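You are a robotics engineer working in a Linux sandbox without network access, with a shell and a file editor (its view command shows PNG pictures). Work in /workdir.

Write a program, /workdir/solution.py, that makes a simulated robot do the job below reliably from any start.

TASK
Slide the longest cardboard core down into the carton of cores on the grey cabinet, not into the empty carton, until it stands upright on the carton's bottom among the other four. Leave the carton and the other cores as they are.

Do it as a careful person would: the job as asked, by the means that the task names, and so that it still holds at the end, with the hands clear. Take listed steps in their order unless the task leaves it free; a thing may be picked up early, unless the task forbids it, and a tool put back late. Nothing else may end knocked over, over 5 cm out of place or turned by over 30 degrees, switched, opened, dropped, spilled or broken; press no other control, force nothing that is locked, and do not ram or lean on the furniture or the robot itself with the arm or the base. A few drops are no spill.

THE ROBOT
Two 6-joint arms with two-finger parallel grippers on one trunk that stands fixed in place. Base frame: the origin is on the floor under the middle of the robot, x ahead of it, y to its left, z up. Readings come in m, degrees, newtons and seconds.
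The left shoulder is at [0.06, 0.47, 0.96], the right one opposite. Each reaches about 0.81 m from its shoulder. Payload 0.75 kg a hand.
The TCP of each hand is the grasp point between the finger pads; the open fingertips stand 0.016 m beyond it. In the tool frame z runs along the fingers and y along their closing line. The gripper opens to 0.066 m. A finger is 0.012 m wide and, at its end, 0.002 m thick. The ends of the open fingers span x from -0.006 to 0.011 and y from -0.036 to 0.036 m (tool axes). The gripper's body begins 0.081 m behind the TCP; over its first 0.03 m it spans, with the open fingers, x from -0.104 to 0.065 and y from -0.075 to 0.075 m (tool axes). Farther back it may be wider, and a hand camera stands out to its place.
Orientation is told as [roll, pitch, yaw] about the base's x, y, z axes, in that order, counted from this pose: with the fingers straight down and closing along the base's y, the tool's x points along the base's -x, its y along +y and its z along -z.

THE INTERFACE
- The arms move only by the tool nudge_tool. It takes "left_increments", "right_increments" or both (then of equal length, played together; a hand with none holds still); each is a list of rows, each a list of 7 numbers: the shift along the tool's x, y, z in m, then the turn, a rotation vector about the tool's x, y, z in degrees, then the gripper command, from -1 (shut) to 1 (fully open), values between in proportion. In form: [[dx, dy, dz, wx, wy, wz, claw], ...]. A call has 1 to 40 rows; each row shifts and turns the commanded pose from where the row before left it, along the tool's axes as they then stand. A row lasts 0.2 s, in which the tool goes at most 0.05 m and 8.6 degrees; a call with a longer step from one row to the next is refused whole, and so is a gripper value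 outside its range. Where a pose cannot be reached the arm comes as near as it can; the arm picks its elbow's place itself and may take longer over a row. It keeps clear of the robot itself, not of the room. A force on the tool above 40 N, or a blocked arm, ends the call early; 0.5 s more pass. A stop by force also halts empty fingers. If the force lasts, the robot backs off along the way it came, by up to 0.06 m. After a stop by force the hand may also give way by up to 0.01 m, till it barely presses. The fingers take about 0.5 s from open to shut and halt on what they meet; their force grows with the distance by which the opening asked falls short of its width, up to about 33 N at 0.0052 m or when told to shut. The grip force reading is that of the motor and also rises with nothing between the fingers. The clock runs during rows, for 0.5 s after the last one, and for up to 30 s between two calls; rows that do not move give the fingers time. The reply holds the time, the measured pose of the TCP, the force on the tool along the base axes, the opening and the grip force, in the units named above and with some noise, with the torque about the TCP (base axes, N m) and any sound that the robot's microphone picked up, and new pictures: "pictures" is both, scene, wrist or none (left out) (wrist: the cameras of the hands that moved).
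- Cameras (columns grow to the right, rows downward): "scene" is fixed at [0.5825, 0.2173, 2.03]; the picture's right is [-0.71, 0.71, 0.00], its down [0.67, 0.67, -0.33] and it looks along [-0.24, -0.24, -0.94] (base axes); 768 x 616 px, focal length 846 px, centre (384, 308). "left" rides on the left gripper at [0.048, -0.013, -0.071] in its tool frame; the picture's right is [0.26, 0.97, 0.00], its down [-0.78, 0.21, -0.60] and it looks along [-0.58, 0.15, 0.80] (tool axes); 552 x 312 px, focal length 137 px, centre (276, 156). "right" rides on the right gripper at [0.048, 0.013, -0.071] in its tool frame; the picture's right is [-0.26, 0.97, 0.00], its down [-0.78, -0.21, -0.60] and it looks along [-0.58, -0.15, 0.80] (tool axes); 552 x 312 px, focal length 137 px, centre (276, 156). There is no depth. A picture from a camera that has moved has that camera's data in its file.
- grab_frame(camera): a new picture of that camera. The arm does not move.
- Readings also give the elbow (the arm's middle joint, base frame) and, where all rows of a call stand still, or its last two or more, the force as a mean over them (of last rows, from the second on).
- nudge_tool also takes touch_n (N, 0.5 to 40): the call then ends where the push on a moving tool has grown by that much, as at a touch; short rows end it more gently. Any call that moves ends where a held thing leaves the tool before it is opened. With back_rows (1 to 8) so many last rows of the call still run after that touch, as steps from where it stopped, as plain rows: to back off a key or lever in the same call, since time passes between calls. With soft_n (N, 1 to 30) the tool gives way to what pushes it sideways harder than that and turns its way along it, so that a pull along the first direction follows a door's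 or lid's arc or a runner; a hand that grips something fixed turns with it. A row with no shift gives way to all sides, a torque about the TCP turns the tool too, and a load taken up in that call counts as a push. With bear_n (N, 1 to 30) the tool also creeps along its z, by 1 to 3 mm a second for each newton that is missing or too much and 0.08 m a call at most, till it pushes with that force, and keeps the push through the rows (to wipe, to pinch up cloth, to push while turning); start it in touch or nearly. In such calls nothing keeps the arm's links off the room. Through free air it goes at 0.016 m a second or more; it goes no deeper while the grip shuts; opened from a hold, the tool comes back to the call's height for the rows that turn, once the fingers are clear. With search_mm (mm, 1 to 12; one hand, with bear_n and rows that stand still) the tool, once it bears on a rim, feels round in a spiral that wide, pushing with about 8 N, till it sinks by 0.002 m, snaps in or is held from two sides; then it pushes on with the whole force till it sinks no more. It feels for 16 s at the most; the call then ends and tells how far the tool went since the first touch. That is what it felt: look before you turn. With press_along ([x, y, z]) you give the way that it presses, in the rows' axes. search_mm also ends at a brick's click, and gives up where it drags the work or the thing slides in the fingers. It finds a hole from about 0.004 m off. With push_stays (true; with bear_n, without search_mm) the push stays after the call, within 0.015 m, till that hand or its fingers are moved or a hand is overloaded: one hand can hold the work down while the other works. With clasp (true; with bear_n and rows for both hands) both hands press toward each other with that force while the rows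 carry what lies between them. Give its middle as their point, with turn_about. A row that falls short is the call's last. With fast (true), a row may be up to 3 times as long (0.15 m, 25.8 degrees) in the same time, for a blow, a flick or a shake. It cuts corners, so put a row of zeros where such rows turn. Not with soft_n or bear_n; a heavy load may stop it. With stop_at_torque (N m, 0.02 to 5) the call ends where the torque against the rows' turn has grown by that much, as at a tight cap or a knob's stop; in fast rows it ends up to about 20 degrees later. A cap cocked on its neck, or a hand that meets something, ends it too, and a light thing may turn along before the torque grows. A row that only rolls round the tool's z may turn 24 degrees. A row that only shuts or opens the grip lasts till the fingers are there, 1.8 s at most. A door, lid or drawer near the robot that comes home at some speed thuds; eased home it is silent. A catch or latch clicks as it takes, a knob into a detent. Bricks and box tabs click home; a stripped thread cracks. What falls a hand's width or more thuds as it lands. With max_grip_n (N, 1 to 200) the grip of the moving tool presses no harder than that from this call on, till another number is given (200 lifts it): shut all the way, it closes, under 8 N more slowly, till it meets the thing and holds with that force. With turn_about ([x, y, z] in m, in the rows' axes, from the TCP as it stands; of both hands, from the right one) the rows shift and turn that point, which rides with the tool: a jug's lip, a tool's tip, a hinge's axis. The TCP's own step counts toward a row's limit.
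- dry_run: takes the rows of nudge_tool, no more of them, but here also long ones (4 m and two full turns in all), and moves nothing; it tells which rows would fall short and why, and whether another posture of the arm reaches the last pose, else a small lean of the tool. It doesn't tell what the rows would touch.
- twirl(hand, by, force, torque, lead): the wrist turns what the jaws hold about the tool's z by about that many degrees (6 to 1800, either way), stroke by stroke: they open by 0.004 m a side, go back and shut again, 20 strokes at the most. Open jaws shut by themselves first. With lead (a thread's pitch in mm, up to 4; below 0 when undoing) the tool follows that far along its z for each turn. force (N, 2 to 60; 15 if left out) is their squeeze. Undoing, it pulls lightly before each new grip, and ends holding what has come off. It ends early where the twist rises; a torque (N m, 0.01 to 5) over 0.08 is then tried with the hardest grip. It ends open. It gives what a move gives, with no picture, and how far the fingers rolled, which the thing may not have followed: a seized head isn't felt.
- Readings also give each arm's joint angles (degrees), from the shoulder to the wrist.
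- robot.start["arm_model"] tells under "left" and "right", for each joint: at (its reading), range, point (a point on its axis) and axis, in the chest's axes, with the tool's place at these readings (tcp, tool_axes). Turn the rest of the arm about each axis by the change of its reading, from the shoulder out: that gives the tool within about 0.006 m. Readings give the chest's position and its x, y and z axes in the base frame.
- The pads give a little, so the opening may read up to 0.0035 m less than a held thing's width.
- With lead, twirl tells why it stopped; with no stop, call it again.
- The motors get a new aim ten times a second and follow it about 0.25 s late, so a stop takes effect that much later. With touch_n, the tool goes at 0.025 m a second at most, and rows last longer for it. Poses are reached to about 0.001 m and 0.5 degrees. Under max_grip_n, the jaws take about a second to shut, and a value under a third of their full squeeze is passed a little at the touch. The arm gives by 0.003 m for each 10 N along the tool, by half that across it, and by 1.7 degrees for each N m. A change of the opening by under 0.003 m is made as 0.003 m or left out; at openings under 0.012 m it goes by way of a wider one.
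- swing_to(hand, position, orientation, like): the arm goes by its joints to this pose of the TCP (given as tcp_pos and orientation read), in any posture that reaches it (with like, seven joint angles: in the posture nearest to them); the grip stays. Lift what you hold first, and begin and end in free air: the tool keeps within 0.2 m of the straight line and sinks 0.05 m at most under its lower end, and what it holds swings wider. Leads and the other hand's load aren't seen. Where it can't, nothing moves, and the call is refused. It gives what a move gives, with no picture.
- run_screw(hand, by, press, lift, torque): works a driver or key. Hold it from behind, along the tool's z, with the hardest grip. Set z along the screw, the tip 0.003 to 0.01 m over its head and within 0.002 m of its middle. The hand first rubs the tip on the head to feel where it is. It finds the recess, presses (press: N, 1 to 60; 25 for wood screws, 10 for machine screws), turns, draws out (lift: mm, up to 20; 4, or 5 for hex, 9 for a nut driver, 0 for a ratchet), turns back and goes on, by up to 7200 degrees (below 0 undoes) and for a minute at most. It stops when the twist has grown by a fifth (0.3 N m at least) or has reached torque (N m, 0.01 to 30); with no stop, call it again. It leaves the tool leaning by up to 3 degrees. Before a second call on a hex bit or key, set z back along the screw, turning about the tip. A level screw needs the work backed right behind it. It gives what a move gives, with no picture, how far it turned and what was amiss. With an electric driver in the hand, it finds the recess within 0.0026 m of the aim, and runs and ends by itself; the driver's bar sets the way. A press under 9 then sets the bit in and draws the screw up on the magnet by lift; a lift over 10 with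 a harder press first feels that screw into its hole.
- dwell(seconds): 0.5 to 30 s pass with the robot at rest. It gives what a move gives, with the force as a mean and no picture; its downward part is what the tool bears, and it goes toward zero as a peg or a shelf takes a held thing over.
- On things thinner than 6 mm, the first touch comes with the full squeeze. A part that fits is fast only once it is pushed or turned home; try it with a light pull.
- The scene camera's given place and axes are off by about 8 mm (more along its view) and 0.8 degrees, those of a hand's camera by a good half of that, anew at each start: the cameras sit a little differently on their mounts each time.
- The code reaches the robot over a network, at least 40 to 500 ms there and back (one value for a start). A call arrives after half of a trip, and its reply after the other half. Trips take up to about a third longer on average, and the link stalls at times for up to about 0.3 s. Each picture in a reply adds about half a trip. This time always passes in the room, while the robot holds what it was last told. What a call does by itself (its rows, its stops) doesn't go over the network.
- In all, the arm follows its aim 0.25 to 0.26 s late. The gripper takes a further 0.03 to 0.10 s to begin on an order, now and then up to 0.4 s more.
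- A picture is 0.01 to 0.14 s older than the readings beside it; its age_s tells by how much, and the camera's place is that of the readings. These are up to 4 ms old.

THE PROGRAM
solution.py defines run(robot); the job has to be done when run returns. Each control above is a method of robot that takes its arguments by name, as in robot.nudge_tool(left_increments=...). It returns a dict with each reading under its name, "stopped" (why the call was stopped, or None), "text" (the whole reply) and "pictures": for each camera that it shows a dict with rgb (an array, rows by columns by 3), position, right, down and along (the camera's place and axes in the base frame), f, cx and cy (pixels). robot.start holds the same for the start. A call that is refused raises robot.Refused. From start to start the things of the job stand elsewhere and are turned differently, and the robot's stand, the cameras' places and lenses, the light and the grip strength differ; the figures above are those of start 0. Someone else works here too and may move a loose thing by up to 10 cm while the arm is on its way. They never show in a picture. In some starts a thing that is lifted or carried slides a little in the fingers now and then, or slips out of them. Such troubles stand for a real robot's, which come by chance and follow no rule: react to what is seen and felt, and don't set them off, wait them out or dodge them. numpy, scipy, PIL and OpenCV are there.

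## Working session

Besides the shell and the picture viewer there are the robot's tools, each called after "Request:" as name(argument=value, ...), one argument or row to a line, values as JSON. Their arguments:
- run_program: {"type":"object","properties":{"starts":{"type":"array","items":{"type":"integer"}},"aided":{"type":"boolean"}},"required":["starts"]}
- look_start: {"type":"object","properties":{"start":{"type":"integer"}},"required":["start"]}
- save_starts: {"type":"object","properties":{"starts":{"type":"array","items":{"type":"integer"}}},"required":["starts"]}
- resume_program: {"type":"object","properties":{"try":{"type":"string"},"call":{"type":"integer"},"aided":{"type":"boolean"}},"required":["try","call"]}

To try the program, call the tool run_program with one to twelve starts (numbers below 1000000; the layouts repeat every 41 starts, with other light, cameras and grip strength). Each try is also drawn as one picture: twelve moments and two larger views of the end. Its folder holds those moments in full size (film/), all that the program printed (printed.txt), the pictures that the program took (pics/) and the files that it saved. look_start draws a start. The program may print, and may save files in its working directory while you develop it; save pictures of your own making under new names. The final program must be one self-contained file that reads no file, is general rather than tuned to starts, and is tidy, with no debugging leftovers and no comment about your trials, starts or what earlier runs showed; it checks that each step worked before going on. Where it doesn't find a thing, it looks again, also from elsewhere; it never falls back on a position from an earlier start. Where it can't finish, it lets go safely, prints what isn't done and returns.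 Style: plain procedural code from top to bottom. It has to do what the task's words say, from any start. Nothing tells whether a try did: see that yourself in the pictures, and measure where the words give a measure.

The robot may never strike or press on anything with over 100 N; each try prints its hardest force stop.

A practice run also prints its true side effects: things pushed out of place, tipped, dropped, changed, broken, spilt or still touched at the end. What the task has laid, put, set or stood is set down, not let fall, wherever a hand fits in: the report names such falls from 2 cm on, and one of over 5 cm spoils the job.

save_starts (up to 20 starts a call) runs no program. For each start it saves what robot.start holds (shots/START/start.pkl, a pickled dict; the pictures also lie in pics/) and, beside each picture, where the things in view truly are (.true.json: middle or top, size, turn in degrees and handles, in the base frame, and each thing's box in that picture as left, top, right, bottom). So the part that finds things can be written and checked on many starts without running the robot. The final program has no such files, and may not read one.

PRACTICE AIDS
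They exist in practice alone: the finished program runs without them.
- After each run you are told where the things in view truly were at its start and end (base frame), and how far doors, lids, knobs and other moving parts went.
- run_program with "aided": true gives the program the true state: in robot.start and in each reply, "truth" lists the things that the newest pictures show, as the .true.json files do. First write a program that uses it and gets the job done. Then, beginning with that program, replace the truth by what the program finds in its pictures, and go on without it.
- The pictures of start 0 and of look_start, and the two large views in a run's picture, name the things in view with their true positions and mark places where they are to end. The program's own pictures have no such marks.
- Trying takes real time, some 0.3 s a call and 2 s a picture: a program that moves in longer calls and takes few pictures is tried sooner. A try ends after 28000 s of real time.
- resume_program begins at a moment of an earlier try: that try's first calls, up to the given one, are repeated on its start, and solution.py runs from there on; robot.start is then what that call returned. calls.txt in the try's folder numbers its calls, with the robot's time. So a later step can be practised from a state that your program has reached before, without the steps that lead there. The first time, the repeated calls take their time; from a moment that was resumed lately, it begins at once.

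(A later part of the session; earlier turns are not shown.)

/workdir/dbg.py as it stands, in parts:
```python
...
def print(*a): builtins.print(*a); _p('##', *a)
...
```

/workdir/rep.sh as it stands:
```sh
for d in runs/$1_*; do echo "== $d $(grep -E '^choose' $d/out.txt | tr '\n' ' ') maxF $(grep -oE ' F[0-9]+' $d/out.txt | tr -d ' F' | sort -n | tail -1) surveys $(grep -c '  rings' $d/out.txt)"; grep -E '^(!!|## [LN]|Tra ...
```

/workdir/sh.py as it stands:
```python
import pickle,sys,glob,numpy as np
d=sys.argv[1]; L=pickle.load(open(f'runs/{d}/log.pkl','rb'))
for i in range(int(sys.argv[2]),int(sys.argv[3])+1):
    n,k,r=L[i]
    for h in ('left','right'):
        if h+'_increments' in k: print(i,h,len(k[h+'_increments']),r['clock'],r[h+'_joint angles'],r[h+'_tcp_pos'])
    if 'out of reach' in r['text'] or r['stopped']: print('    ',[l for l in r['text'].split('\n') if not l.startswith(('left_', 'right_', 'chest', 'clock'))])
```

```bash
cd /workdir; bash rep.sh 013
```

```text
== runs/013_start48 choose left None  maxF 29 surveys 4
== runs/013_start49 choose left None  maxF 31 surveys 4
== runs/013_start50 choose left None  maxF 33 surveys 4
!! slide 19 z1.227 32
== runs/013_start51 choose right None  maxF 25 surveys 4
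== runs/013_start52 choose right None  maxF 29 surveys 4
== runs/013_start53 choose right None  maxF 25 surveys 4
== runs/013_start54 choose right None  maxF 28 surveys 4
!! STOP 48 None ['right hand out of reach, approached as far as the arm can: r']
== runs/013_start55 choose right None  maxF 30 surveys 4
== runs/013_start56 choose right None choose right None  maxF 28 surveys 6
!! STOP 35 stopped in row 7 (right hand): the held thing left the tool; the commanded pose is now the measured one ["right joints allow a turn about the tool's z of: [180.0, -18"]
## Looking again: the core slipped out of the fingers
!! STOP 71 None ['right hand out of reach, approached as far as the arm can: r']
== runs/013_start57 choose left None  maxF 28 surveys 4
== runs/013_start58 choose left None  maxF 33 surveys 4
== runs/013_start59 choose left None  maxF 33 surveys 4
```

```bash
cd /workdir && sed -n 20,60p runs/013_start56/out.txt; python3 sh.py 013_start56 30 40; sed -n 28,48p runs/013_start50/out.txt
```

```text
choose right None
  go r #23 t65 z1.338 err [ 2.  6. -0.] F7 w0.0659 s0.515
  go r #24 t68 z1.199 err [ 0. -0.  0.] F7 w0.0659 s0.439
  see [-43.3  -4.4 124. ] [ 0.3 -0.1] m0.60 worldtilt 0.7 
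  go r #26 t71 z1.198 err [ 1. -0. -4.] F19 w0.0659 s0.508
  see [-42.9   0.5  45.3] [0.  0.5] m0.60 worldtilt 0.3 
  go r #28 t74 z1.198 err [ 1.  1. -2.] F25 w0.0659 s0.553
  see [-43.7  -0.6  -2.3] [0.4 0.1] m0.58 worldtilt 0.4 
  go r #31 t79 z1.232 err [ 0. -1. -2.] F28 w0.0511 s0.568
  see [-47.   -0.9  -1.5] [ 0.4 -0.3] m0.59 worldtilt 0.6 
  moved False
!! STOP 35 stopped in row 7 (right hand): the held thing left the tool; the commanded pose is now the measured one ["right joints allow a turn about the tool's z of: [180.0, -18"]
## Looking again: the core slipped out of the fingers
  go r #37 t90 z1.430 err [-4. -1.  3.] F3 w0.0659 s0.586
  go r #38 t93 z1.459 err [ 2.  2. -4.] F19 w0.0659 s0.536
  go l #39 t96 z1.382 err [ 4. -3. -7.] F14 w0.0659 s0.566
  go l #41 t98 z1.394 err [-4.  0.  5.] F8 w0.0659 s0.570
  go l #43 t101 z1.391 err [-0.  3.  1.] F4 w0.0659 s0.568
  go r #45 t108 z1.387 err [-5. -1.  6.] F2 w0.0659 s0.572
  go r #47 t111 z1.376 err [ 1. -3. -4.] F5 w0.0659 s0.571
  go r #49 t114 z1.380 err [ 3. -3. -1.] F10 w0.0659 s0.572
  rings 35 [7, 7, 7, 6, 5]
  rings 35 [7, 7, 7, 6, 5]
  carton match 0.46
survey top [0.53, 0.034, 1.239] carton [0.509, -0.191, -89.987] true None [0.0, 0.0] t 114.5
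   cores [  -1. -101.  262.] [ 78. -50. 237.] [ 79.  20. 262.] [ 78.  91. 238.]
    left [ 0.3 -0.   0.   1.9 -0.1  0.1  1.  -0.4  3.2] 6 [-3.9  5.3 12. ]
    right [ 1.1 -0.3  0.2  1.4 -4.   0.2 -0.1  1.2  2.1] 6 [0.6 2.5 0.2]
choose right None
  go r #53 t131 z1.340 err [ 2. 11.  1.] F7 w0.0659 s0.510
  go r #54 t134 z1.198 err [ 2. -2. -1.] F7 w0.0659 s0.430
  see [-43.3  -0.6 122.6] [ 0.4 -0.1] m0.60 worldtilt 0.5 
  go r #56 t138 z1.199 err [ 0.  1. -2.] F19 w0.0659 s0.499
  see [-43.1  -0.8  47.3] [0.4 0.6] m0.60 worldtilt 0.4 
  go r #58 t141 z1.200 err [ 1.  2. -2.] F24 w0.0659 s0.546
  see [-42.1  -0.8  -3.2] [ 0.8 -0. ] m0.60 worldtilt 0.5 
  go r #61 t146 z1.234 err [ 1. -0. -2.] F25 w0.0507 s0.561
  see [-42.5  -0.7  -3.3] [0.5 0.3] m0.60 worldtilt 0.4 
  moved False
  go r #65 t153 z1.394 err [ 2.  1. -5.] F8 w0.0507 s0.578
  see [-43.6  -1.1  -2.8] [0.7 0. ] m0.59 worldtilt 4.3 
30 right 1 76.4 [45.3, 29.4, 0.0, 58.9, 6.8, 0.0, -3.1] [0.5515, 0.0269, 1.2067]
31 right 9 78.9 [45.4, 30.0, 0.0, 51.6, 2.6, 6.8, 0.8] [0.5496, 0.0279, 1.2394]
32 right 1 79.7 [45.4, 30.0, 0.0, 51.6, 2.6, 6.8, 0.8] [0.5496, 0.0279, 1.2394]
33 left 1 80.6 [22.2, -10.5, 0.0, 50.8, -0.7, 81.3, 165.0] [0.4015, 0.3335, 1.3899]
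35 right 19 84.0 [46.7, 24.0, 0.0, 53.3, 3.0, 10.4, 0.8] [0.5174, 0.0175, 1.2838]
     ["right joints allow a turn about the tool's z of: [180.0, -180.0]", 'stopped in row 7 (right hand): the held thing left the tool; the commanded pose is now the measured one']
36 right 3 85.6 [46.7, 24.0, 0.0, 53.3, 3.0, 10.3, 0.5] [0.5174, 0.0175, 1.2842]
37 right 21 90.5 [46.5, 11.5, 0.0, 40.4, 4.1, 35.6, -0.7] [0.435, -0.0629, 1.4368]
38 right 10 93.1 [46.8, -16.8, 0.0, 66.5, 4.2, 38.5, -0.8] [0.3263, -0.1729, 1.4645]
39 left 9 95.5 [53.9, -10.7, 0.0, 53.1, -2.2, 78.5, 165.7] [0.288, 0.1705, 1.3849]
40 left 1 96.3 [53.9, -10.7, 0.0, 53.1, -2.2, 78.5, 165.7] [0.288, 0.1704, 1.3849]
  go l #31 t77 z1.227 err [ 5.  2. -7.] F10 w0.0512 s0.365
!! slide 19 z1.227 32
  see [-28.8  -0.1  -3.9] [0.4 4.1] m0.51 worldtilt 3.2 
  moved False
  go l #35 t86 z1.422 err [-4. -4.  5.] F28 w0.0512 s0.578
  see [-26.8   0.5  -4.8] [-0.1  5. ] m0.58 worldtilt 2.3 
  go l #37 t90 z1.413 err [ 1.  0. -1.] F15 w0.0512 s0.577
  see [-26.9   0.3  -4.9] [0.2 5. ] m0.59 worldtilt 11.8 
  go l #39 t95 z1.247 err [ 2.  2. -6.] F26 w0.0512 s0.576
  see [-29.7   0.8  -3.4] [-0.4  3.6] m0.54 worldtilt 1.1 
  go l #41 t97 z1.239 err [-2.  1.  0.] F24 w0.0512 s0.576
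  see [-29.3   0.8  -3.6] [-0.4  3.8] m0.52 worldtilt 1.3 
  go l #43 t100 z1.228 err [ 1. -0. -1.] F26 w0.0512 s0.580
  go l #44 t101 z1.220 err [ 2.  0. -2.] F33 w0.0512 s0.576
set_down [0.462, -0.11, 0.954] foot err [ 4.5  0.6 -0.8] len 0.296
  go l #46 t107 z1.374 err [-2. -4.  6.] F9 w0.0660 s0.580
  go l #47 t109 z1.461 err [-3.  1. -1.] F18 w0.0660 s0.536
  go l #48 t116 z1.393 err [-7. -1.  5.] F10 w0.0660 s0.567
  go l #50 t118 z1.391 err [-3.  1.  3.] F20 w0.0660 s0.570
  go l #52 t121 z1.384 err [ 5.  1. -4.] F17 w0.0660 s0.566
  go r #54 t125 z1.381 err [-2. -1.  2.] F24 w0.0660 s0.573
```

View /workdir/runs/013_start56/film.png

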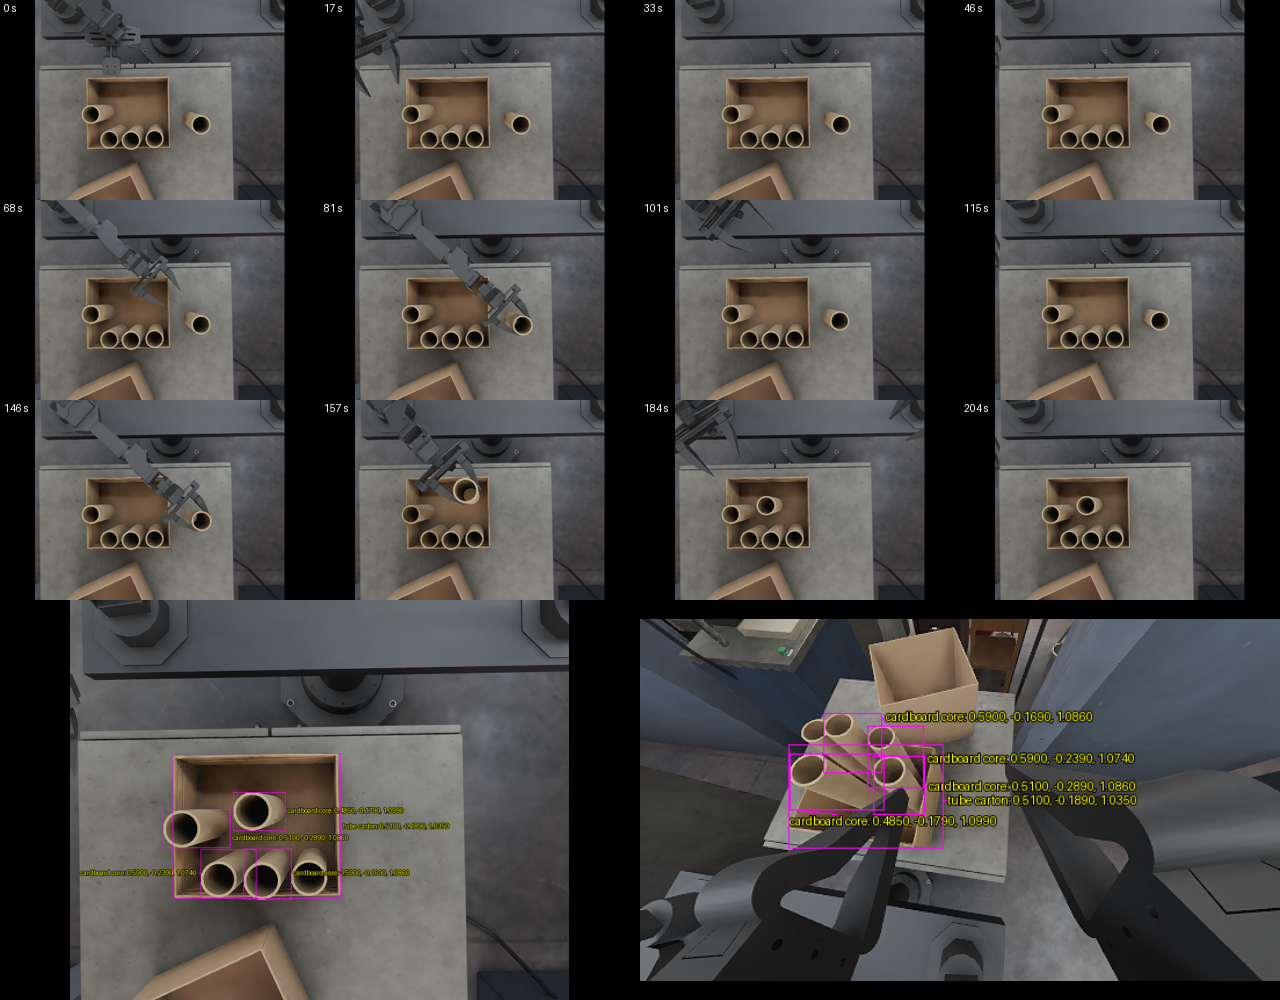

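```bash
cd /workdir
cat > replay.py <<'EOF'
# replays a logged run through the present code (valid only while the same calls are made)
import pickle,cv2,numpy as np,sys
class End(Exception): pass
class Fake:
    Refused=type('Refused',(Exception,),{})
    def __init__(s,d):
        s.L=pickle.load(open(f'/workdir/runs/{d}/log.pkl','rb')); s.i=0; s.start=s.get()
    def get(s):
        if s.i>=len(s.L): raise End
        r=dict(s.L[s.i][2]); s.i+=1
        r['pictures']={a:{**p,'rgb':cv2.imdecode(p['rgb'],1)} for a,p in r['pictures'].items()}; return r
    def nudge_tool(s,**k):
        want=k.get('pictures')=='wrist'
        if want:
            while not s.L[s.i][2]['pictures']: s.i+=1
        elif s.L[s.i][2]['pictures']: s.i-=1
        return s.get()
    def grab_frame(s,**k): return s.get()
def load():
    g={}; exec('\n\n'.join(open('/workdir/'+f).read() for f in ('p1_base.py','p2_vision.py','p3_motion.py','p4_job.py')),g); return g
EOF
cat > cover.py <<'EOF'
from replay import *
import glob
g=load(); last={}
mr=g['match_rings']; fr=g['find_rings']
def m(r): last['G']=mr(r); return last['G']
def f(v): last.setdefault('V',[]).append(v); return fr(v)
g['match_rings']=m; g['find_rings']=f
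for d in sys.argv[1:]:
    rb=Fake(d.split('/')[-1]); last.clear()
    arms=[g['new_arm'](rb,n) for n in('left','right')]
    cam={'name':'scene','mount':g['given_pose'](rb.start['pictures']['scene']),'errors':np.zeros(6),'likely':g['SCENE_ERROR'],'levelled':[]}
    for a in arms: g['raise_arm'](rb,a)
    sc=g['survey'](rb,arms,cam)
    print(d[-11:],sc['top'][:2].round(3),sc['carton'][:2].round(2),*[''.join('x' if any(r['view'] is v for r in rs) else '.' for v in last['V'][:7]) for t,rs in sorted(last['G'],key=lambda a:a[0][1])])
EOF
python3 cover.py runs/013_* runs/012_start2[57] runs/012_start46 runs/010_start12
```

```text
013_start48 [0.497 0.229] [ 0.47 -0.07] xxxxxx. xx.xxx. xxxxxxx xxxxxx. .xxxx.x
013_start49 [0.642 0.157] [ 0.51 -0.11] xxxxxxx x..xxxx xxxxxxx xxxxxxx xxx...x
013_start50 [0.434 0.237] [ 0.49 -0.13] xxx.xxx xx.xxxx xxxxxxx xxxxxxx .xxxx.x
013_start51 [0.435 0.098] [ 0.46 -0.22] xxx.xxx ....xxx xxxxxxx xxxxxxx xxxxxxx
013_start52 [0.471 0.096] [ 0.46 -0.2 ] xxx.xxx xx..xxx xxxxxxx xxxxxxx xxxxxxx
013_start53 [0.415 0.097] [ 0.46 -0.23] xxx.x.x ....xx. ....xxx xxxxxxx xxxxxxx xxxxx.x
013_start54 [ 0.369 -0.036] [ 0.5  -0.24] xxx.xxx x...xxx xxxxxxx xxxxxx. xxxxxxx
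013_start55 [0.449 0.124] [ 0.55 -0.2 ] .xxxxxx ...xxxx .xxxxxx xxxxxxx xxxxxxx
013_start56 [0.541 0.038] [ 0.51 -0.19] xxx.xxx x..xxxx xxxxxxx xxxxxxx xxxxxxx
013_start57 [0.605 0.136] [ 0.56 -0.14] xxxxxxx x..xxxx xxxxxxx xxxxxxx xxx.xxx
013_start58 [0.482 0.157] [ 0.47 -0.19] xx..x.x ....xxx xxxxxxx xxxxxxx xxxxxxx
013_start59 [0.526 0.165] [ 0.52 -0.07] xxxxxxx xx.xxxx xxxxxxx xxxxxxx .xxxx.x
012_start25 [0.46  0.056] [ 0.44 -0.18] xx..xxx ....xxx xxxxxxx xxxxxxx xxxxxxx
012_start27 [0.491 0.043] [ 0.56 -0.29] xxx..xx x...xxx xxxxxxx xxxxxxx xxxxxxx
012_start46 [0.639 0.047] [ 0.57 -0.15] xxx.xxx xxxxxxx xxxxxxx xxxxxxx xxxxxxx
010_start12 [0.416 0.099] [ 0.46 -0.23] xxx.xxx ....xx. xxxxxxx xxxxxx. xxxxx.x
```

```bash
cd /workdir && cat build.sh && cat p1_base.py
```

```text
#!/bin/bash
# build.sh [dev]
cd /workdir
python3 - "$@" <<'PY'
import sys
parts=[open(f).read().strip('\n') for f in ('p1_base.py','p2_vision.py','p3_motion.py','p4_job.py')]
s='\n\n\n'.join(parts)+'\n'
if sys.argv[1:]==['dev']: s+=open('dbg.py').read()
open('solution.py','w').write(s); compile(s,'solution.py','exec'); print(len(s.split('\n')),'lines')
PY
"""Stand the longest cardboard core upright in the carton that holds the other four.

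Lengths are in metres and angles in degrees. An arm's posture is
[turn, rise, bend, pitch, side, roll]: its turn about the vertical, the upper arm's rise,
the elbow's bend and the three angles of the wrist. A station is [x, y, z, dip, roll]:
a place for some point of the tool, with the tool's dip below level and its roll.
"""
import contextlib
import itertools

import cv2
import numpy as np
from scipy.ndimage import map_coordinates, maximum_filter
from scipy.optimize import least_squares
from scipy.spatial.transform import Rotation

# The things of the job.
RADIUS, LENGTH = 0.028, 0.29
CARTON = np.array([0.28, 0.24])
TABLE = 0.95
FLOOR, RIM = TABLE + 0.004, TABLE + 0.17

# The robot.
UPPER_ARM, FOREARM, HAND = 0.306, 0.3, 0.2
STRETCH = 0.58  # farthest useful distance from shoulder to wrist
TOOL_DOWN = np.diag([-1.0, 1.0, -1.0])
TOOL_LEVEL = np.array([[0.0, 0, 1], [0, 1, 0], [-1, 0, 0]])
OPEN, SHUT = 1, -1
TCP, UP = np.zeros(3), np.array([0, 0, 1.0])

# The core is taken from the side, this far below its top and this far behind the TCP.
OVERHANG, DEPTH = 0.04, 0.004
GRIP_FORCE = 22
FRESH_HOLD = {'foot': np.array([LENGTH - OVERHANG, 0, -DEPTH]), 'axis': np.array([1.0, 0, 0])}
LIFT = 0.035  # height of the first lift
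MARGIN = 0.012  # least gap kept to the carton and the other cores

# Likely sizes of the errors of an arm (joint readings, then the shoulder's place) and of the cameras' poses.
ARM_ERROR = np.array([0.7, 0.5, 0.5, 1.5, 2.0, 2.5, 0.004, 0.004, 0.004])
SCENE_ERROR = np.array([0.008, 0.008, 0.014, 0.7, 0.7, 0.7])
MOUNT_ERROR = np.array([0.004, 0.004, 0.009, 0.5, 0.5, 0.5])

# Edges of a finger in tool axes (mm, y counted from its pad).
FINGER_EDGES = [
    [(7.1, 1.6, 15.9), (18.7, 23.6, -37.7)],
    [(-1.6, -0.9, 16.0), (-25.1, 5.4, -50.5)],
    [(-18.3, 6.5, -58.0), (-18.4, 6.4, -72.0)],
    [(26.9, 23.2, -47.0), (25.8, 25.2, -51.1), (23.3, 24.4, -55.3), (18.3, 25.2, -57.4), (18.3, 25.0, -70.0)],
    [(25.5, 5.3, -45.4), (26.7, 6.3, -48.4), (25.6, 6.5, -52.1), (23.0, 6.9, -55.2), (18.1, 7.0, -57.3),
     (18.1, 7.0, -70.0)],
    [(1.9, 1.1, -2.1), (9.7, 5.0, -41.9), (18.3, 6.6, -51.1), (18.4, 6.3, -53.7), (16.0, 6.7, -53.8),
     (-17.0, 5.9, -54.1), (1.3, 0.9, -2.3)],
]

# Points on the lower outline of the open hand, its camera and the wrist, in tool axes.
HAND_OUTLINE = np.array([(x, side * y, z) for side in (-1, 1) for x, y, z in [
    (0.006, 0.036, 0.016), (0.012, 0.046, -0.015), (0.027, 0.058, -0.048), (0.03, 0.075, -0.08),
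    (0.03, 0.075, -0.11), (0.03, 0.04, -0.095), (0.065, 0.025, -0.07), (0.065, 0.025, -0.11),
    (0.04, 0.04, -0.14), (0.04, 0.04, -0.18), (0.04, 0.04, -0.22)]])


class Trouble(Exception):
    """A step did not work."""


class Stopped(Trouble):
    """An arm could not go on."""


# ---------------------------------------------------------------- geometry

def rot(axes, angles):
    return Rotation.from_euler(axes, angles, degrees=True).as_matrix()


def unit(v):
    return v / np.linalg.norm(v, axis=-1, keepdims=True)


def circle(count):
    a = np.linspace(0, 2 * np.pi, count, endpoint=False)
    return np.c_[np.cos(a), np.sin(a), np.zeros(count)]


def pieces(lines, step):
    """Starts and ends of the short pieces that make up some polylines."""
    cuts = [np.linspace(a, b, int(np.ceil(np.linalg.norm(np.subtract(a, b)) / step)) + 1)
            for line in lines for a, b in zip(line, line[1:])]
    return np.array([np.vstack([c[:-1] for c in cuts]), np.vstack([c[1:] for c in cuts])])


def search(score, centre, spread, count, rounds, keep=60):
    """Maximise score (one value for each row of candidates) by differential evolution."""
    rng = np.random.default_rng(0)
    tries = centre + np.asarray(spread) * rng.standard_normal((count, len(centre)))
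    values = score(tries)
    for _ in range(rounds):
        best = np.argsort(-values)[:keep]
        a, b, c = tries[best[rng.integers(keep, size=(3, 2 * keep))]]
        fresh = a + rng.uniform(0.1, 0.9, (2 * keep, 1)) * (b - c)
        tries, values = np.vstack([tries[best], fresh]), np.r_[values[best], score(fresh)]
    return tries[values.argmax()], values.max()


def posture(turn, out, up, dip, side=0, roll=0):
    """The posture with the wrist so far out and up from the shoulder and the tool dipped so far below level."""
    span, slope = np.hypot(out, up), np.degrees(np.arctan2(up, out))
    a, b = [np.degrees(np.arccos(np.clip((p * p + span * span - q * q) / (2 * p * span), -1, 1)))
            for p, q in ((UPPER_ARM, FOREARM), (FOREARM, UPPER_ARM))]
    return np.array([turn, slope + a, a + b, dip + slope - b, side, roll])


def shoulder(arm):
    return arm['shoulder'] + arm['errors'][6:]


def read_posture(arm, position, axes):
    wrist = position - HAND * axes[:, 2] - arm['shoulder']
    turn = np.degrees(np.arctan2(wrist[1], wrist[0]))
    angles = Rotation.from_matrix(rot('z', -turn) @ axes @ TOOL_LEVEL.T).as_euler('YZX', degrees=True)
    return posture(turn, np.hypot(wrist[0], wrist[1]), wrist[2], *angles)


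def pose_of(arm, q):
    upper, fore = np.radians([q[1], q[1] - q[2]])
    wrist = [UPPER_ARM * np.cos(upper) + FOREARM * np.cos(fore), 0, UPPER_ARM * np.sin(upper) + FOREARM * np.sin(fore)]
    turn = rot('z', q[0])
    axes = turn @ rot('YZX', [q[3] - q[1] + q[2], q[4], q[5]]) @ TOOL_LEVEL
    return shoulder(arm) + turn @ wrist + HAND * axes[:, 2], axes


def reach(arm, station, offset=TCP):
    """The posture that brings the tool's point at offset to a station, the tool facing away from the shoulder."""
    d, dip, roll = station[:3] - shoulder(arm), station[3], station[4]
    ahead = rot('YX', [dip, roll]) @ TOOL_LEVEL @ (offset + [0, 0, HAND])
    distance = np.hypot(d[0], d[1])
    turn = np.degrees(np.arctan2(d[1], d[0]) - np.arcsin(ahead[1] / distance))
    return posture(turn, np.sqrt(distance ** 2 - ahead[1] ** 2) - ahead[0], d[2] - ahead[2], dip, 0, roll)


def stretch(q):
    return np.sqrt(UPPER_ARM ** 2 + FOREARM ** 2 + 2 * UPPER_ARM * FOREARM * np.cos(np.radians(q[2])))


def reading_error(q, errors):
    """By how much the true posture differs from the one read; errors[4] is that of the forearm's roll."""
    pitch = np.radians(q[3])
    return np.r_[errors[:4], errors[4] * np.sin(pitch), errors[5] + errors[4] * np.cos(pitch)]


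def true_posture(arm):
    return arm['read'] + reading_error(arm['read'], arm['errors'])


def in_carton(carton, points):
    """How far points lie within the carton's walls along its two axes; the carton is [x, y, yaw]."""
    return CARTON / 2 - np.abs((np.asarray(points)[..., :2] - carton[:2]) @ rot('z', carton[2])[:2, :2])
```

```bash
cd /workdir && cat p2_vision.py
```

```text
# ---------------------------------------------------------------- pictures

def given_pose(picture):
    return np.array(picture['position']), np.array([picture['right'], picture['down'], picture['along']]).T


def shifted(pose, change):
    """A camera's pose after a shift and a turn in its own axes; change may have several rows."""
    position, axes = pose
    return position + change[..., :3] @ axes.T, axes @ Rotation.from_rotvec(change[..., 3:], degrees=True).as_matrix()


def make_view(rig, picture):
    """A picture with what is needed to place it; tone holds log brightness and warmth of colour."""
    log = np.log(picture['rgb'].astype(np.float32) + 12)
    warmth = log[..., 0] - log[..., 2]
    return {'rig': rig, 'read': rig.get('read'), 'rgb': picture['rgb'], 'f': picture['f'],
            'centre': np.array([picture['cx'], picture['cy']]),
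            'tone': np.dstack([log.mean(2), warmth - np.clip(np.percentile(warmth, 35), -0.2, 0.1)])}


def camera_pose(view):
    rig = view['rig']
    if view['read'] is None:
        return shifted(rig['mount'], rig['errors'])
    position, axes = pose_of(rig, view['read'] + reading_error(view['read'], rig['errors']))
    return position + axes @ rig['mount'][0], axes @ rig['mount'][1]


def project(view, pose, points):
    d = (points - pose[0]) @ pose[1]
    return view['centre'] + view['f'] * d[..., :2] / np.maximum(d[..., 2:], 1e-4)


def rays(view, pixels):
    d = (pixels - view['centre']) / view['f']
    return unit(np.concatenate([d, np.ones_like(d[..., :1])], -1))


def sample(image, pixels):
    """The image's values at pixels, NaN outside it."""
    count = pixels.size // 2
    grid = np.resize(np.clip(pixels, -1e4, 1e4).astype(np.float32) - 0.5, (count // 1024 + 1, 1024, 2))
    values = cv2.remap(image, grid, None, cv2.INTER_LINEAR, borderValue=(np.nan,) * 4)
    return values.reshape(-1, image.shape[2])[:count].reshape(*pixels.shape[:-1], -1)


def edge_maps(view):
    """Edge strength for 13 directions of the gradient, from 0 to 180 degrees."""
    grey = cv2.GaussianBlur(view['rgb'].astype(np.float32).mean(2), (0, 0), 0.8)
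    gx, gy = cv2.Sobel(grey, -1, 1, 0) / 8, cv2.Sobel(grey, -1, 0, 1) / 8
    size, directions = np.hypot(gx, gy), np.linspace(0, np.pi, 13, dtype=np.float32)[:, None, None]
    return size / (size + 3) * np.cos(np.arctan2(gy, gx) - directions) ** 8


def on_edges(maps, starts, ends):
    middle, d = (starts + ends) / 2 - 0.5, ends - starts
    direction = np.arctan2(d[..., 0], -d[..., 1]) % np.pi * 12 / np.pi
    return map_coordinates(maps, [direction, middle[..., 1], middle[..., 0]], order=1)


def fit_mount(arm, views):
    """Where the hand's camera sits, from the edges of the open fingers, which stay put in all its views."""
    maps = np.exp(sum(np.log(edge_maps(view) + 0.03) for view in views) / len(views))
    distance = np.array([cv2.distanceTransform((m < 0.36).astype(np.uint8), cv2.DIST_L2, 3) for m in maps])
    finger = pieces(FINGER_EDGES, 4) / 1000 + [0, arm['width'] / 2, 0]
    fingers = np.concatenate([finger, finger * [1, -1, 1]], 1)

    def score(evidence, changes):
        position, axes = shifted(arm['given mount'], changes)
        starts, ends = [project(views[0], (position[:, None], axes), points) for points in fingers]
        shown = ((starts > 0) & (starts < maps.shape[:0:-1])).all(-1)
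        weight = shown * np.minimum(np.linalg.norm(ends - starts, axis=-1), 12)
        match = (weight * on_edges(evidence, starts, ends)).sum(1) / np.maximum(weight.sum(1), 500)
        return match - 0.001 * ((changes / MOUNT_ERROR) ** 2).sum(1)

    nearness = 1 / (1 + (distance / 5) ** 2)
    rough, _ = search(lambda c: score(nearness, c), np.zeros(6), MOUNT_ERROR, 4000, 20)
    change, match = search(lambda c: score(maps, c), rough, MOUNT_ERROR * [0.2, 0.2, 0.1, 1, 1, 1], 500, 40)
    return shifted(arm['given mount'], change) if match > 0.42 else None


def find_vertical(view):
    """The way up in the camera's axes, from the point where the room's upright lines meet."""
    grey = cv2.resize(cv2.cvtColor(view['rgb'], cv2.COLOR_RGB2GRAY), None, fx=2, fy=2, interpolation=cv2.INTER_CUBIC)
    ends = (cv2.createLineSegmentDetector().detect(grey)[0].reshape(-1, 2, 2) + 0.5) / 2
    length = np.linalg.norm(ends[:, 0] - ends[:, 1], axis=1)
    ends, length = ends[length > 14], length[length > 14]
    axes = camera_pose(view)[1]
    normals = unit(np.cross(rays(view, ends[:, 0]), rays(view, ends[:, 1]))) @ axes.T
    lean, support = search(lambda t: np.exp(-((t @ normals[:, :2].T + normals[:, 2]) / 0.01) ** 2) @ length,
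                           np.zeros(2), [0.06, 0.06], 4000, 12)
    return unit(np.r_[lean, 1]) @ axes if support > 350 else None


def ring_score(inner, rim, outer):
    """How well tones across a circle fit a core's end: a light card rim round a darker hollow."""
    hollow = np.clip((rim[..., 0] - inner[..., 0]) / 0.25, -1, 1)
    step = rim - outer
    outline = np.clip((np.maximum(step[..., 0], -0.4 * step[..., 0]) + np.maximum(step[..., 1], 0)) / 0.15, 0, 1)
    card = np.clip((np.minimum(rim[..., 1], inner[..., 1] + 0.15) - 0.05) / 0.15, 0, 1)
    return np.nan_to_num(hollow * (0.4 + 0.6 * outline) * card)


def find_rings(view):
    """The upper ends of cores in one view, each with its pixel, its distance by size and its score."""
    pose, level, cell, edge = camera_pose(view), TABLE + 0.92 * LENGTH, 0.002, 22
    x, y = np.meshgrid(np.arange(0.15, 0.9, cell), np.arange(-0.7, 0.7, cell), indexing='ij')
    plane = np.dstack([x, y, np.full_like(x, level)])
    flat = sample(view['tone'], project(view, pose, plane))
    radii, sizes = np.array([0.0195, 0.026, 0.0325]), np.array([0.84, 0.92, 1.0, 1.08, 1.17])

    def moved(by):
        i, j = edge + np.round(by[:2] / cell).astype(int)
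        return flat[i:i - 2 * edge, j:j - 2 * edge]

    maps = np.array([sum(ring_score(*[moved(size * r * way) for r in radii]) for way in circle(20)) / 20
                     for size in sizes])
    best = maps.max(0)
    peaks = np.argwhere((best == maximum_filter(best, 15)) & (best > 0.6))
    bands = circle(32) * np.array([0.0215, 0.026, 0.0305])[:, None, None, None]

    def sharpness(centres):
        inner, rim, outer = sample(view['tone'], project(view, pose, centres[:, None] + bands))[..., 0]
        return np.nan_to_num(np.tanh(2 * (rim - inner)) + 0.6 * np.tanh(2 * np.abs(rim - outer))).mean(1)

    rings = []
    for i, j in sorted(peaks, key=lambda p: -best[tuple(p)])[:12]:
        ray = (plane[i + edge, j + edge] - pose[0]) / sizes[maps[:, i, j].argmax()]
        fit, _ = search(lambda c: sharpness(pose[0] + (ray + c[:, :3]) * (1 + c[:, 3:])),
                        np.zeros(4), [0.0015, 0.0015, 0.0015, 0.04], 200, 10, 30)
        pixel = project(view, pose, pose[0] + ray + fit[:3])
        if all(np.linalg.norm(pixel - ring['pixel']) > 4 for ring in rings):
            rings.append({'view': view, 'pixel': pixel, 'score': best[i, j],
                          'distance': np.linalg.norm(ray + fit[:3]) * (1 + fit[3])})
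    return rings


def match_rings(rings):
    """Group the rings of several views by core: a list of (top of the core, its rings)."""
    if not rings:
        return []
    poses = [camera_pose(ring['view']) for ring in rings]
    origin = np.array([pose[0] for pose in poses])
    way = np.array([pose[1] @ rays(ring['view'], ring['pixel']) for pose, ring in zip(poses, rings)])
    distance, score = np.array([[ring['distance'], ring['score']] for ring in rings]).T
    view = np.array([id(ring['view']) for ring in rings])
    along = way[:, :, None] * way[:, None]
    weight = ((np.eye(3) - along) / (0.025 * distance[:, None, None]) ** 2 + along / (0.13 * distance[:, None, None]) ** 2)
    guess = origin + way * distance[:, None]

    def meet(members):
        top = np.linalg.solve(weight[members].sum(0), np.einsum('nij,nj->i', weight[members], guess[members]))
        return top, np.einsum('ni,nij,nj->n', top - guess, weight, top - guess)

    free, groups = np.ones(len(rings), bool), []
    while True:
        best = (1.0, None)
        for pair in itertools.combinations(np.flatnonzero(free), 2):
            misfit = meet(list(pair))[1]
            if view[pair[0]] == view[pair[1]] or misfit[list(pair)].max() > 9:
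                continue
            near = sorted(np.flatnonzero(free & (misfit < 14)), key=lambda k: -misfit[k])
            members = list({view[k]: k for k in near}.values())
            top, misfit = meet(members)
            value = (score * (1 - misfit / 12))[members].sum()
            apart = all(np.linalg.norm((top - other)[:2]) > 1.6 * RADIUS for other, _ in groups)
            if value > best[0] and apart and RIM + 0.04 < top[2] < TABLE + LENGTH + 0.03:
                best = (value, top, members)
        if best[1] is None:
            return groups
        groups.append((best[1], [rings[k] for k in best[2]]))
        free[best[2]] = False


def adjust(rigs, groups):
    """Fit the errors of the arms and the scene camera, and the cores' tops, to all that was seen."""
    likely = np.concatenate([rig['likely'] for rig in rigs])
    cuts = np.cumsum([len(rig['likely']) for rig in rigs])

    def misfit(x):
        scaled, tops = x[:likely.size], x[likely.size:].reshape(-1, 3) / 100
        for rig, errors in zip(rigs, np.split(scaled * likely, cuts)):
            rig['errors'] = errors
        seen = [np.degrees((camera_pose(view)[1] @ view['up'])[:2]) / 0.35 for rig in rigs for view in rig['levelled']]
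        for top, (_, rings) in zip(tops, groups):
            seen += [(project(r['view'], camera_pose(r['view']), top) - r['pixel']) / 0.7 for r in rings]
        seen = np.reshape(seen, (-1, 2))
        size = np.linalg.norm(seen, axis=1, keepdims=True) / 2 + 1e-6
        tallest = [(tops[:, 2].max() - TABLE - LENGTH - 0.001) / 0.003] if len(groups) == 5 else []
        return np.r_[scaled, tallest, np.ravel(seen * np.sqrt(np.log1p(size ** 2)) / size)]

    start = np.r_[np.concatenate([rig['errors'] for rig in rigs]) / likely, np.ravel([top for top, _ in groups]) * 100]
    fit = least_squares(misfit, start, max_nfev=40)
    misfit(fit.x)
    return fit.x[likely.size:].reshape(-1, 3) / 100


def find_carton(views, cores):
    """The carton round these cores as [x, y, yaw], from its rim's edges in all views, and how well they fit."""
    corners = [(*(CARTON / 2 - 0.002) * way, 0) for way in ((1, 1), (1, -1), (-1, -1), (-1, 1), (1, 1))]
    rim = pieces([corners], 0.02)
    poses = [camera_pose(view) for view in views]
    maps = [edge_maps(view) * (cv2.blur(view['tone'][..., 1], (5, 5)) > 0.1) for view in views]

    def score(evidence, cartons):
        turn = rot('z', cartons[:, 2])
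        starts, ends = rim[:, None] @ turn.transpose(0, 2, 1) + np.insert(cartons[:, :2], 2, RIM, 1)[:, None]
        match = np.mean([on_edges(m, project(view, pose, starts), project(view, pose, ends))
                         for m, view, pose in zip(evidence, views, poses)], (0, 2))
        beyond = np.abs((cores[:, :2] - cartons[:, None, :2]) @ turn[:, :2, :2]) + RADIUS - CARTON / 2
        return match - 5 * np.maximum(beyond - 0.004, 0).sum((1, 2))

    carton, spread = np.r_[cores[:, :2].mean(0), 0], np.array([0.04, 0.04, 90])
    for width, count in ((0.014, 12000), (0.003, 600)):
        sizes = [2 * int(width * view['f'] / np.linalg.norm(cores[0] - pose[0]) / 2) + 1 for view, pose in zip(views, poses)]
        evidence = [np.array([cv2.blur(cv2.dilate(m, np.ones((k, k))), (k + 2, k + 2)) for m in stack])
                    for stack, k in zip(maps, sizes)]
        carton, match = search(lambda c: score(evidence, c), carton, spread, count, 15)
        spread = np.array([0.005, 0.005, 2])
    return carton, match


def core_outline(view, cores):
    """Pixels along the sides and top of cores seen from below; a core is its top and its lean in tool axes."""
    pose = view['rig']['mount']
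    top, axis = cores[:, None, :3], unit(np.insert(cores[:, 3:], 0, 1, 1))[:, None]
    away = pose[0] - top
    away -= axis * (away * axis).sum(-1, keepdims=True)
    half = np.arccos(np.minimum(RADIUS / np.linalg.norm(away, axis=-1, keepdims=True), 0.95))
    angle = half * np.r_[-np.ones(16), np.linspace(-1, 1, 21), np.ones(16)][:, None]
    drop = np.r_[np.linspace(0.128, 0.008, 16), np.zeros(21), np.linspace(0.008, 0.128, 16)][:, None]
    skin = unit(away) * np.cos(angle) + np.cross(axis, unit(away)) * np.sin(angle)
    return project(view, pose, top + axis * drop + 0.975 * RADIUS * skin)


def fit_core(view, expected, spread):
    """The core before or between the fingers as its top and its axis in tool axes, or None."""
    def score(tone, gap, cores):
        outline = core_outline(view, cores)
        middle, inward = (outline[:, 1:] + outline[:, :-1]) / 2, unit(np.diff(outline, axis=1))[..., ::-1] * [1, -1]
        inner, outer = sample(tone, middle + gap * inward), sample(tone, middle - gap * inward)
        step = np.abs(inner[..., 0] - outer[..., 0]) + 3 * np.maximum(inner[..., 1] - outer[..., 1], 0)
        match = np.clip((inner[..., 1] - 0.04) / 0.12, 0, 1) * step / (step + 0.5)
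        shown = np.maximum(np.isfinite(match).sum(1), 36)
        return np.nansum(match, 1) / shown - 0.002 * (((cores - expected) / spread) ** 2).sum(1)

    soft = cv2.GaussianBlur(view['tone'], (0, 0), 2)
    rough, _ = search(lambda c: score(soft, 4, c), expected, spread, 8000, 15)
    core, match = search(lambda c: score(view['tone'], 1.2, c), rough, [0.002, 0.002, 0.004, 0.015, 0.015], 500, 40)
    return (core[:3], unit(np.r_[1, core[3:]])) if match > 0.17 else None
```

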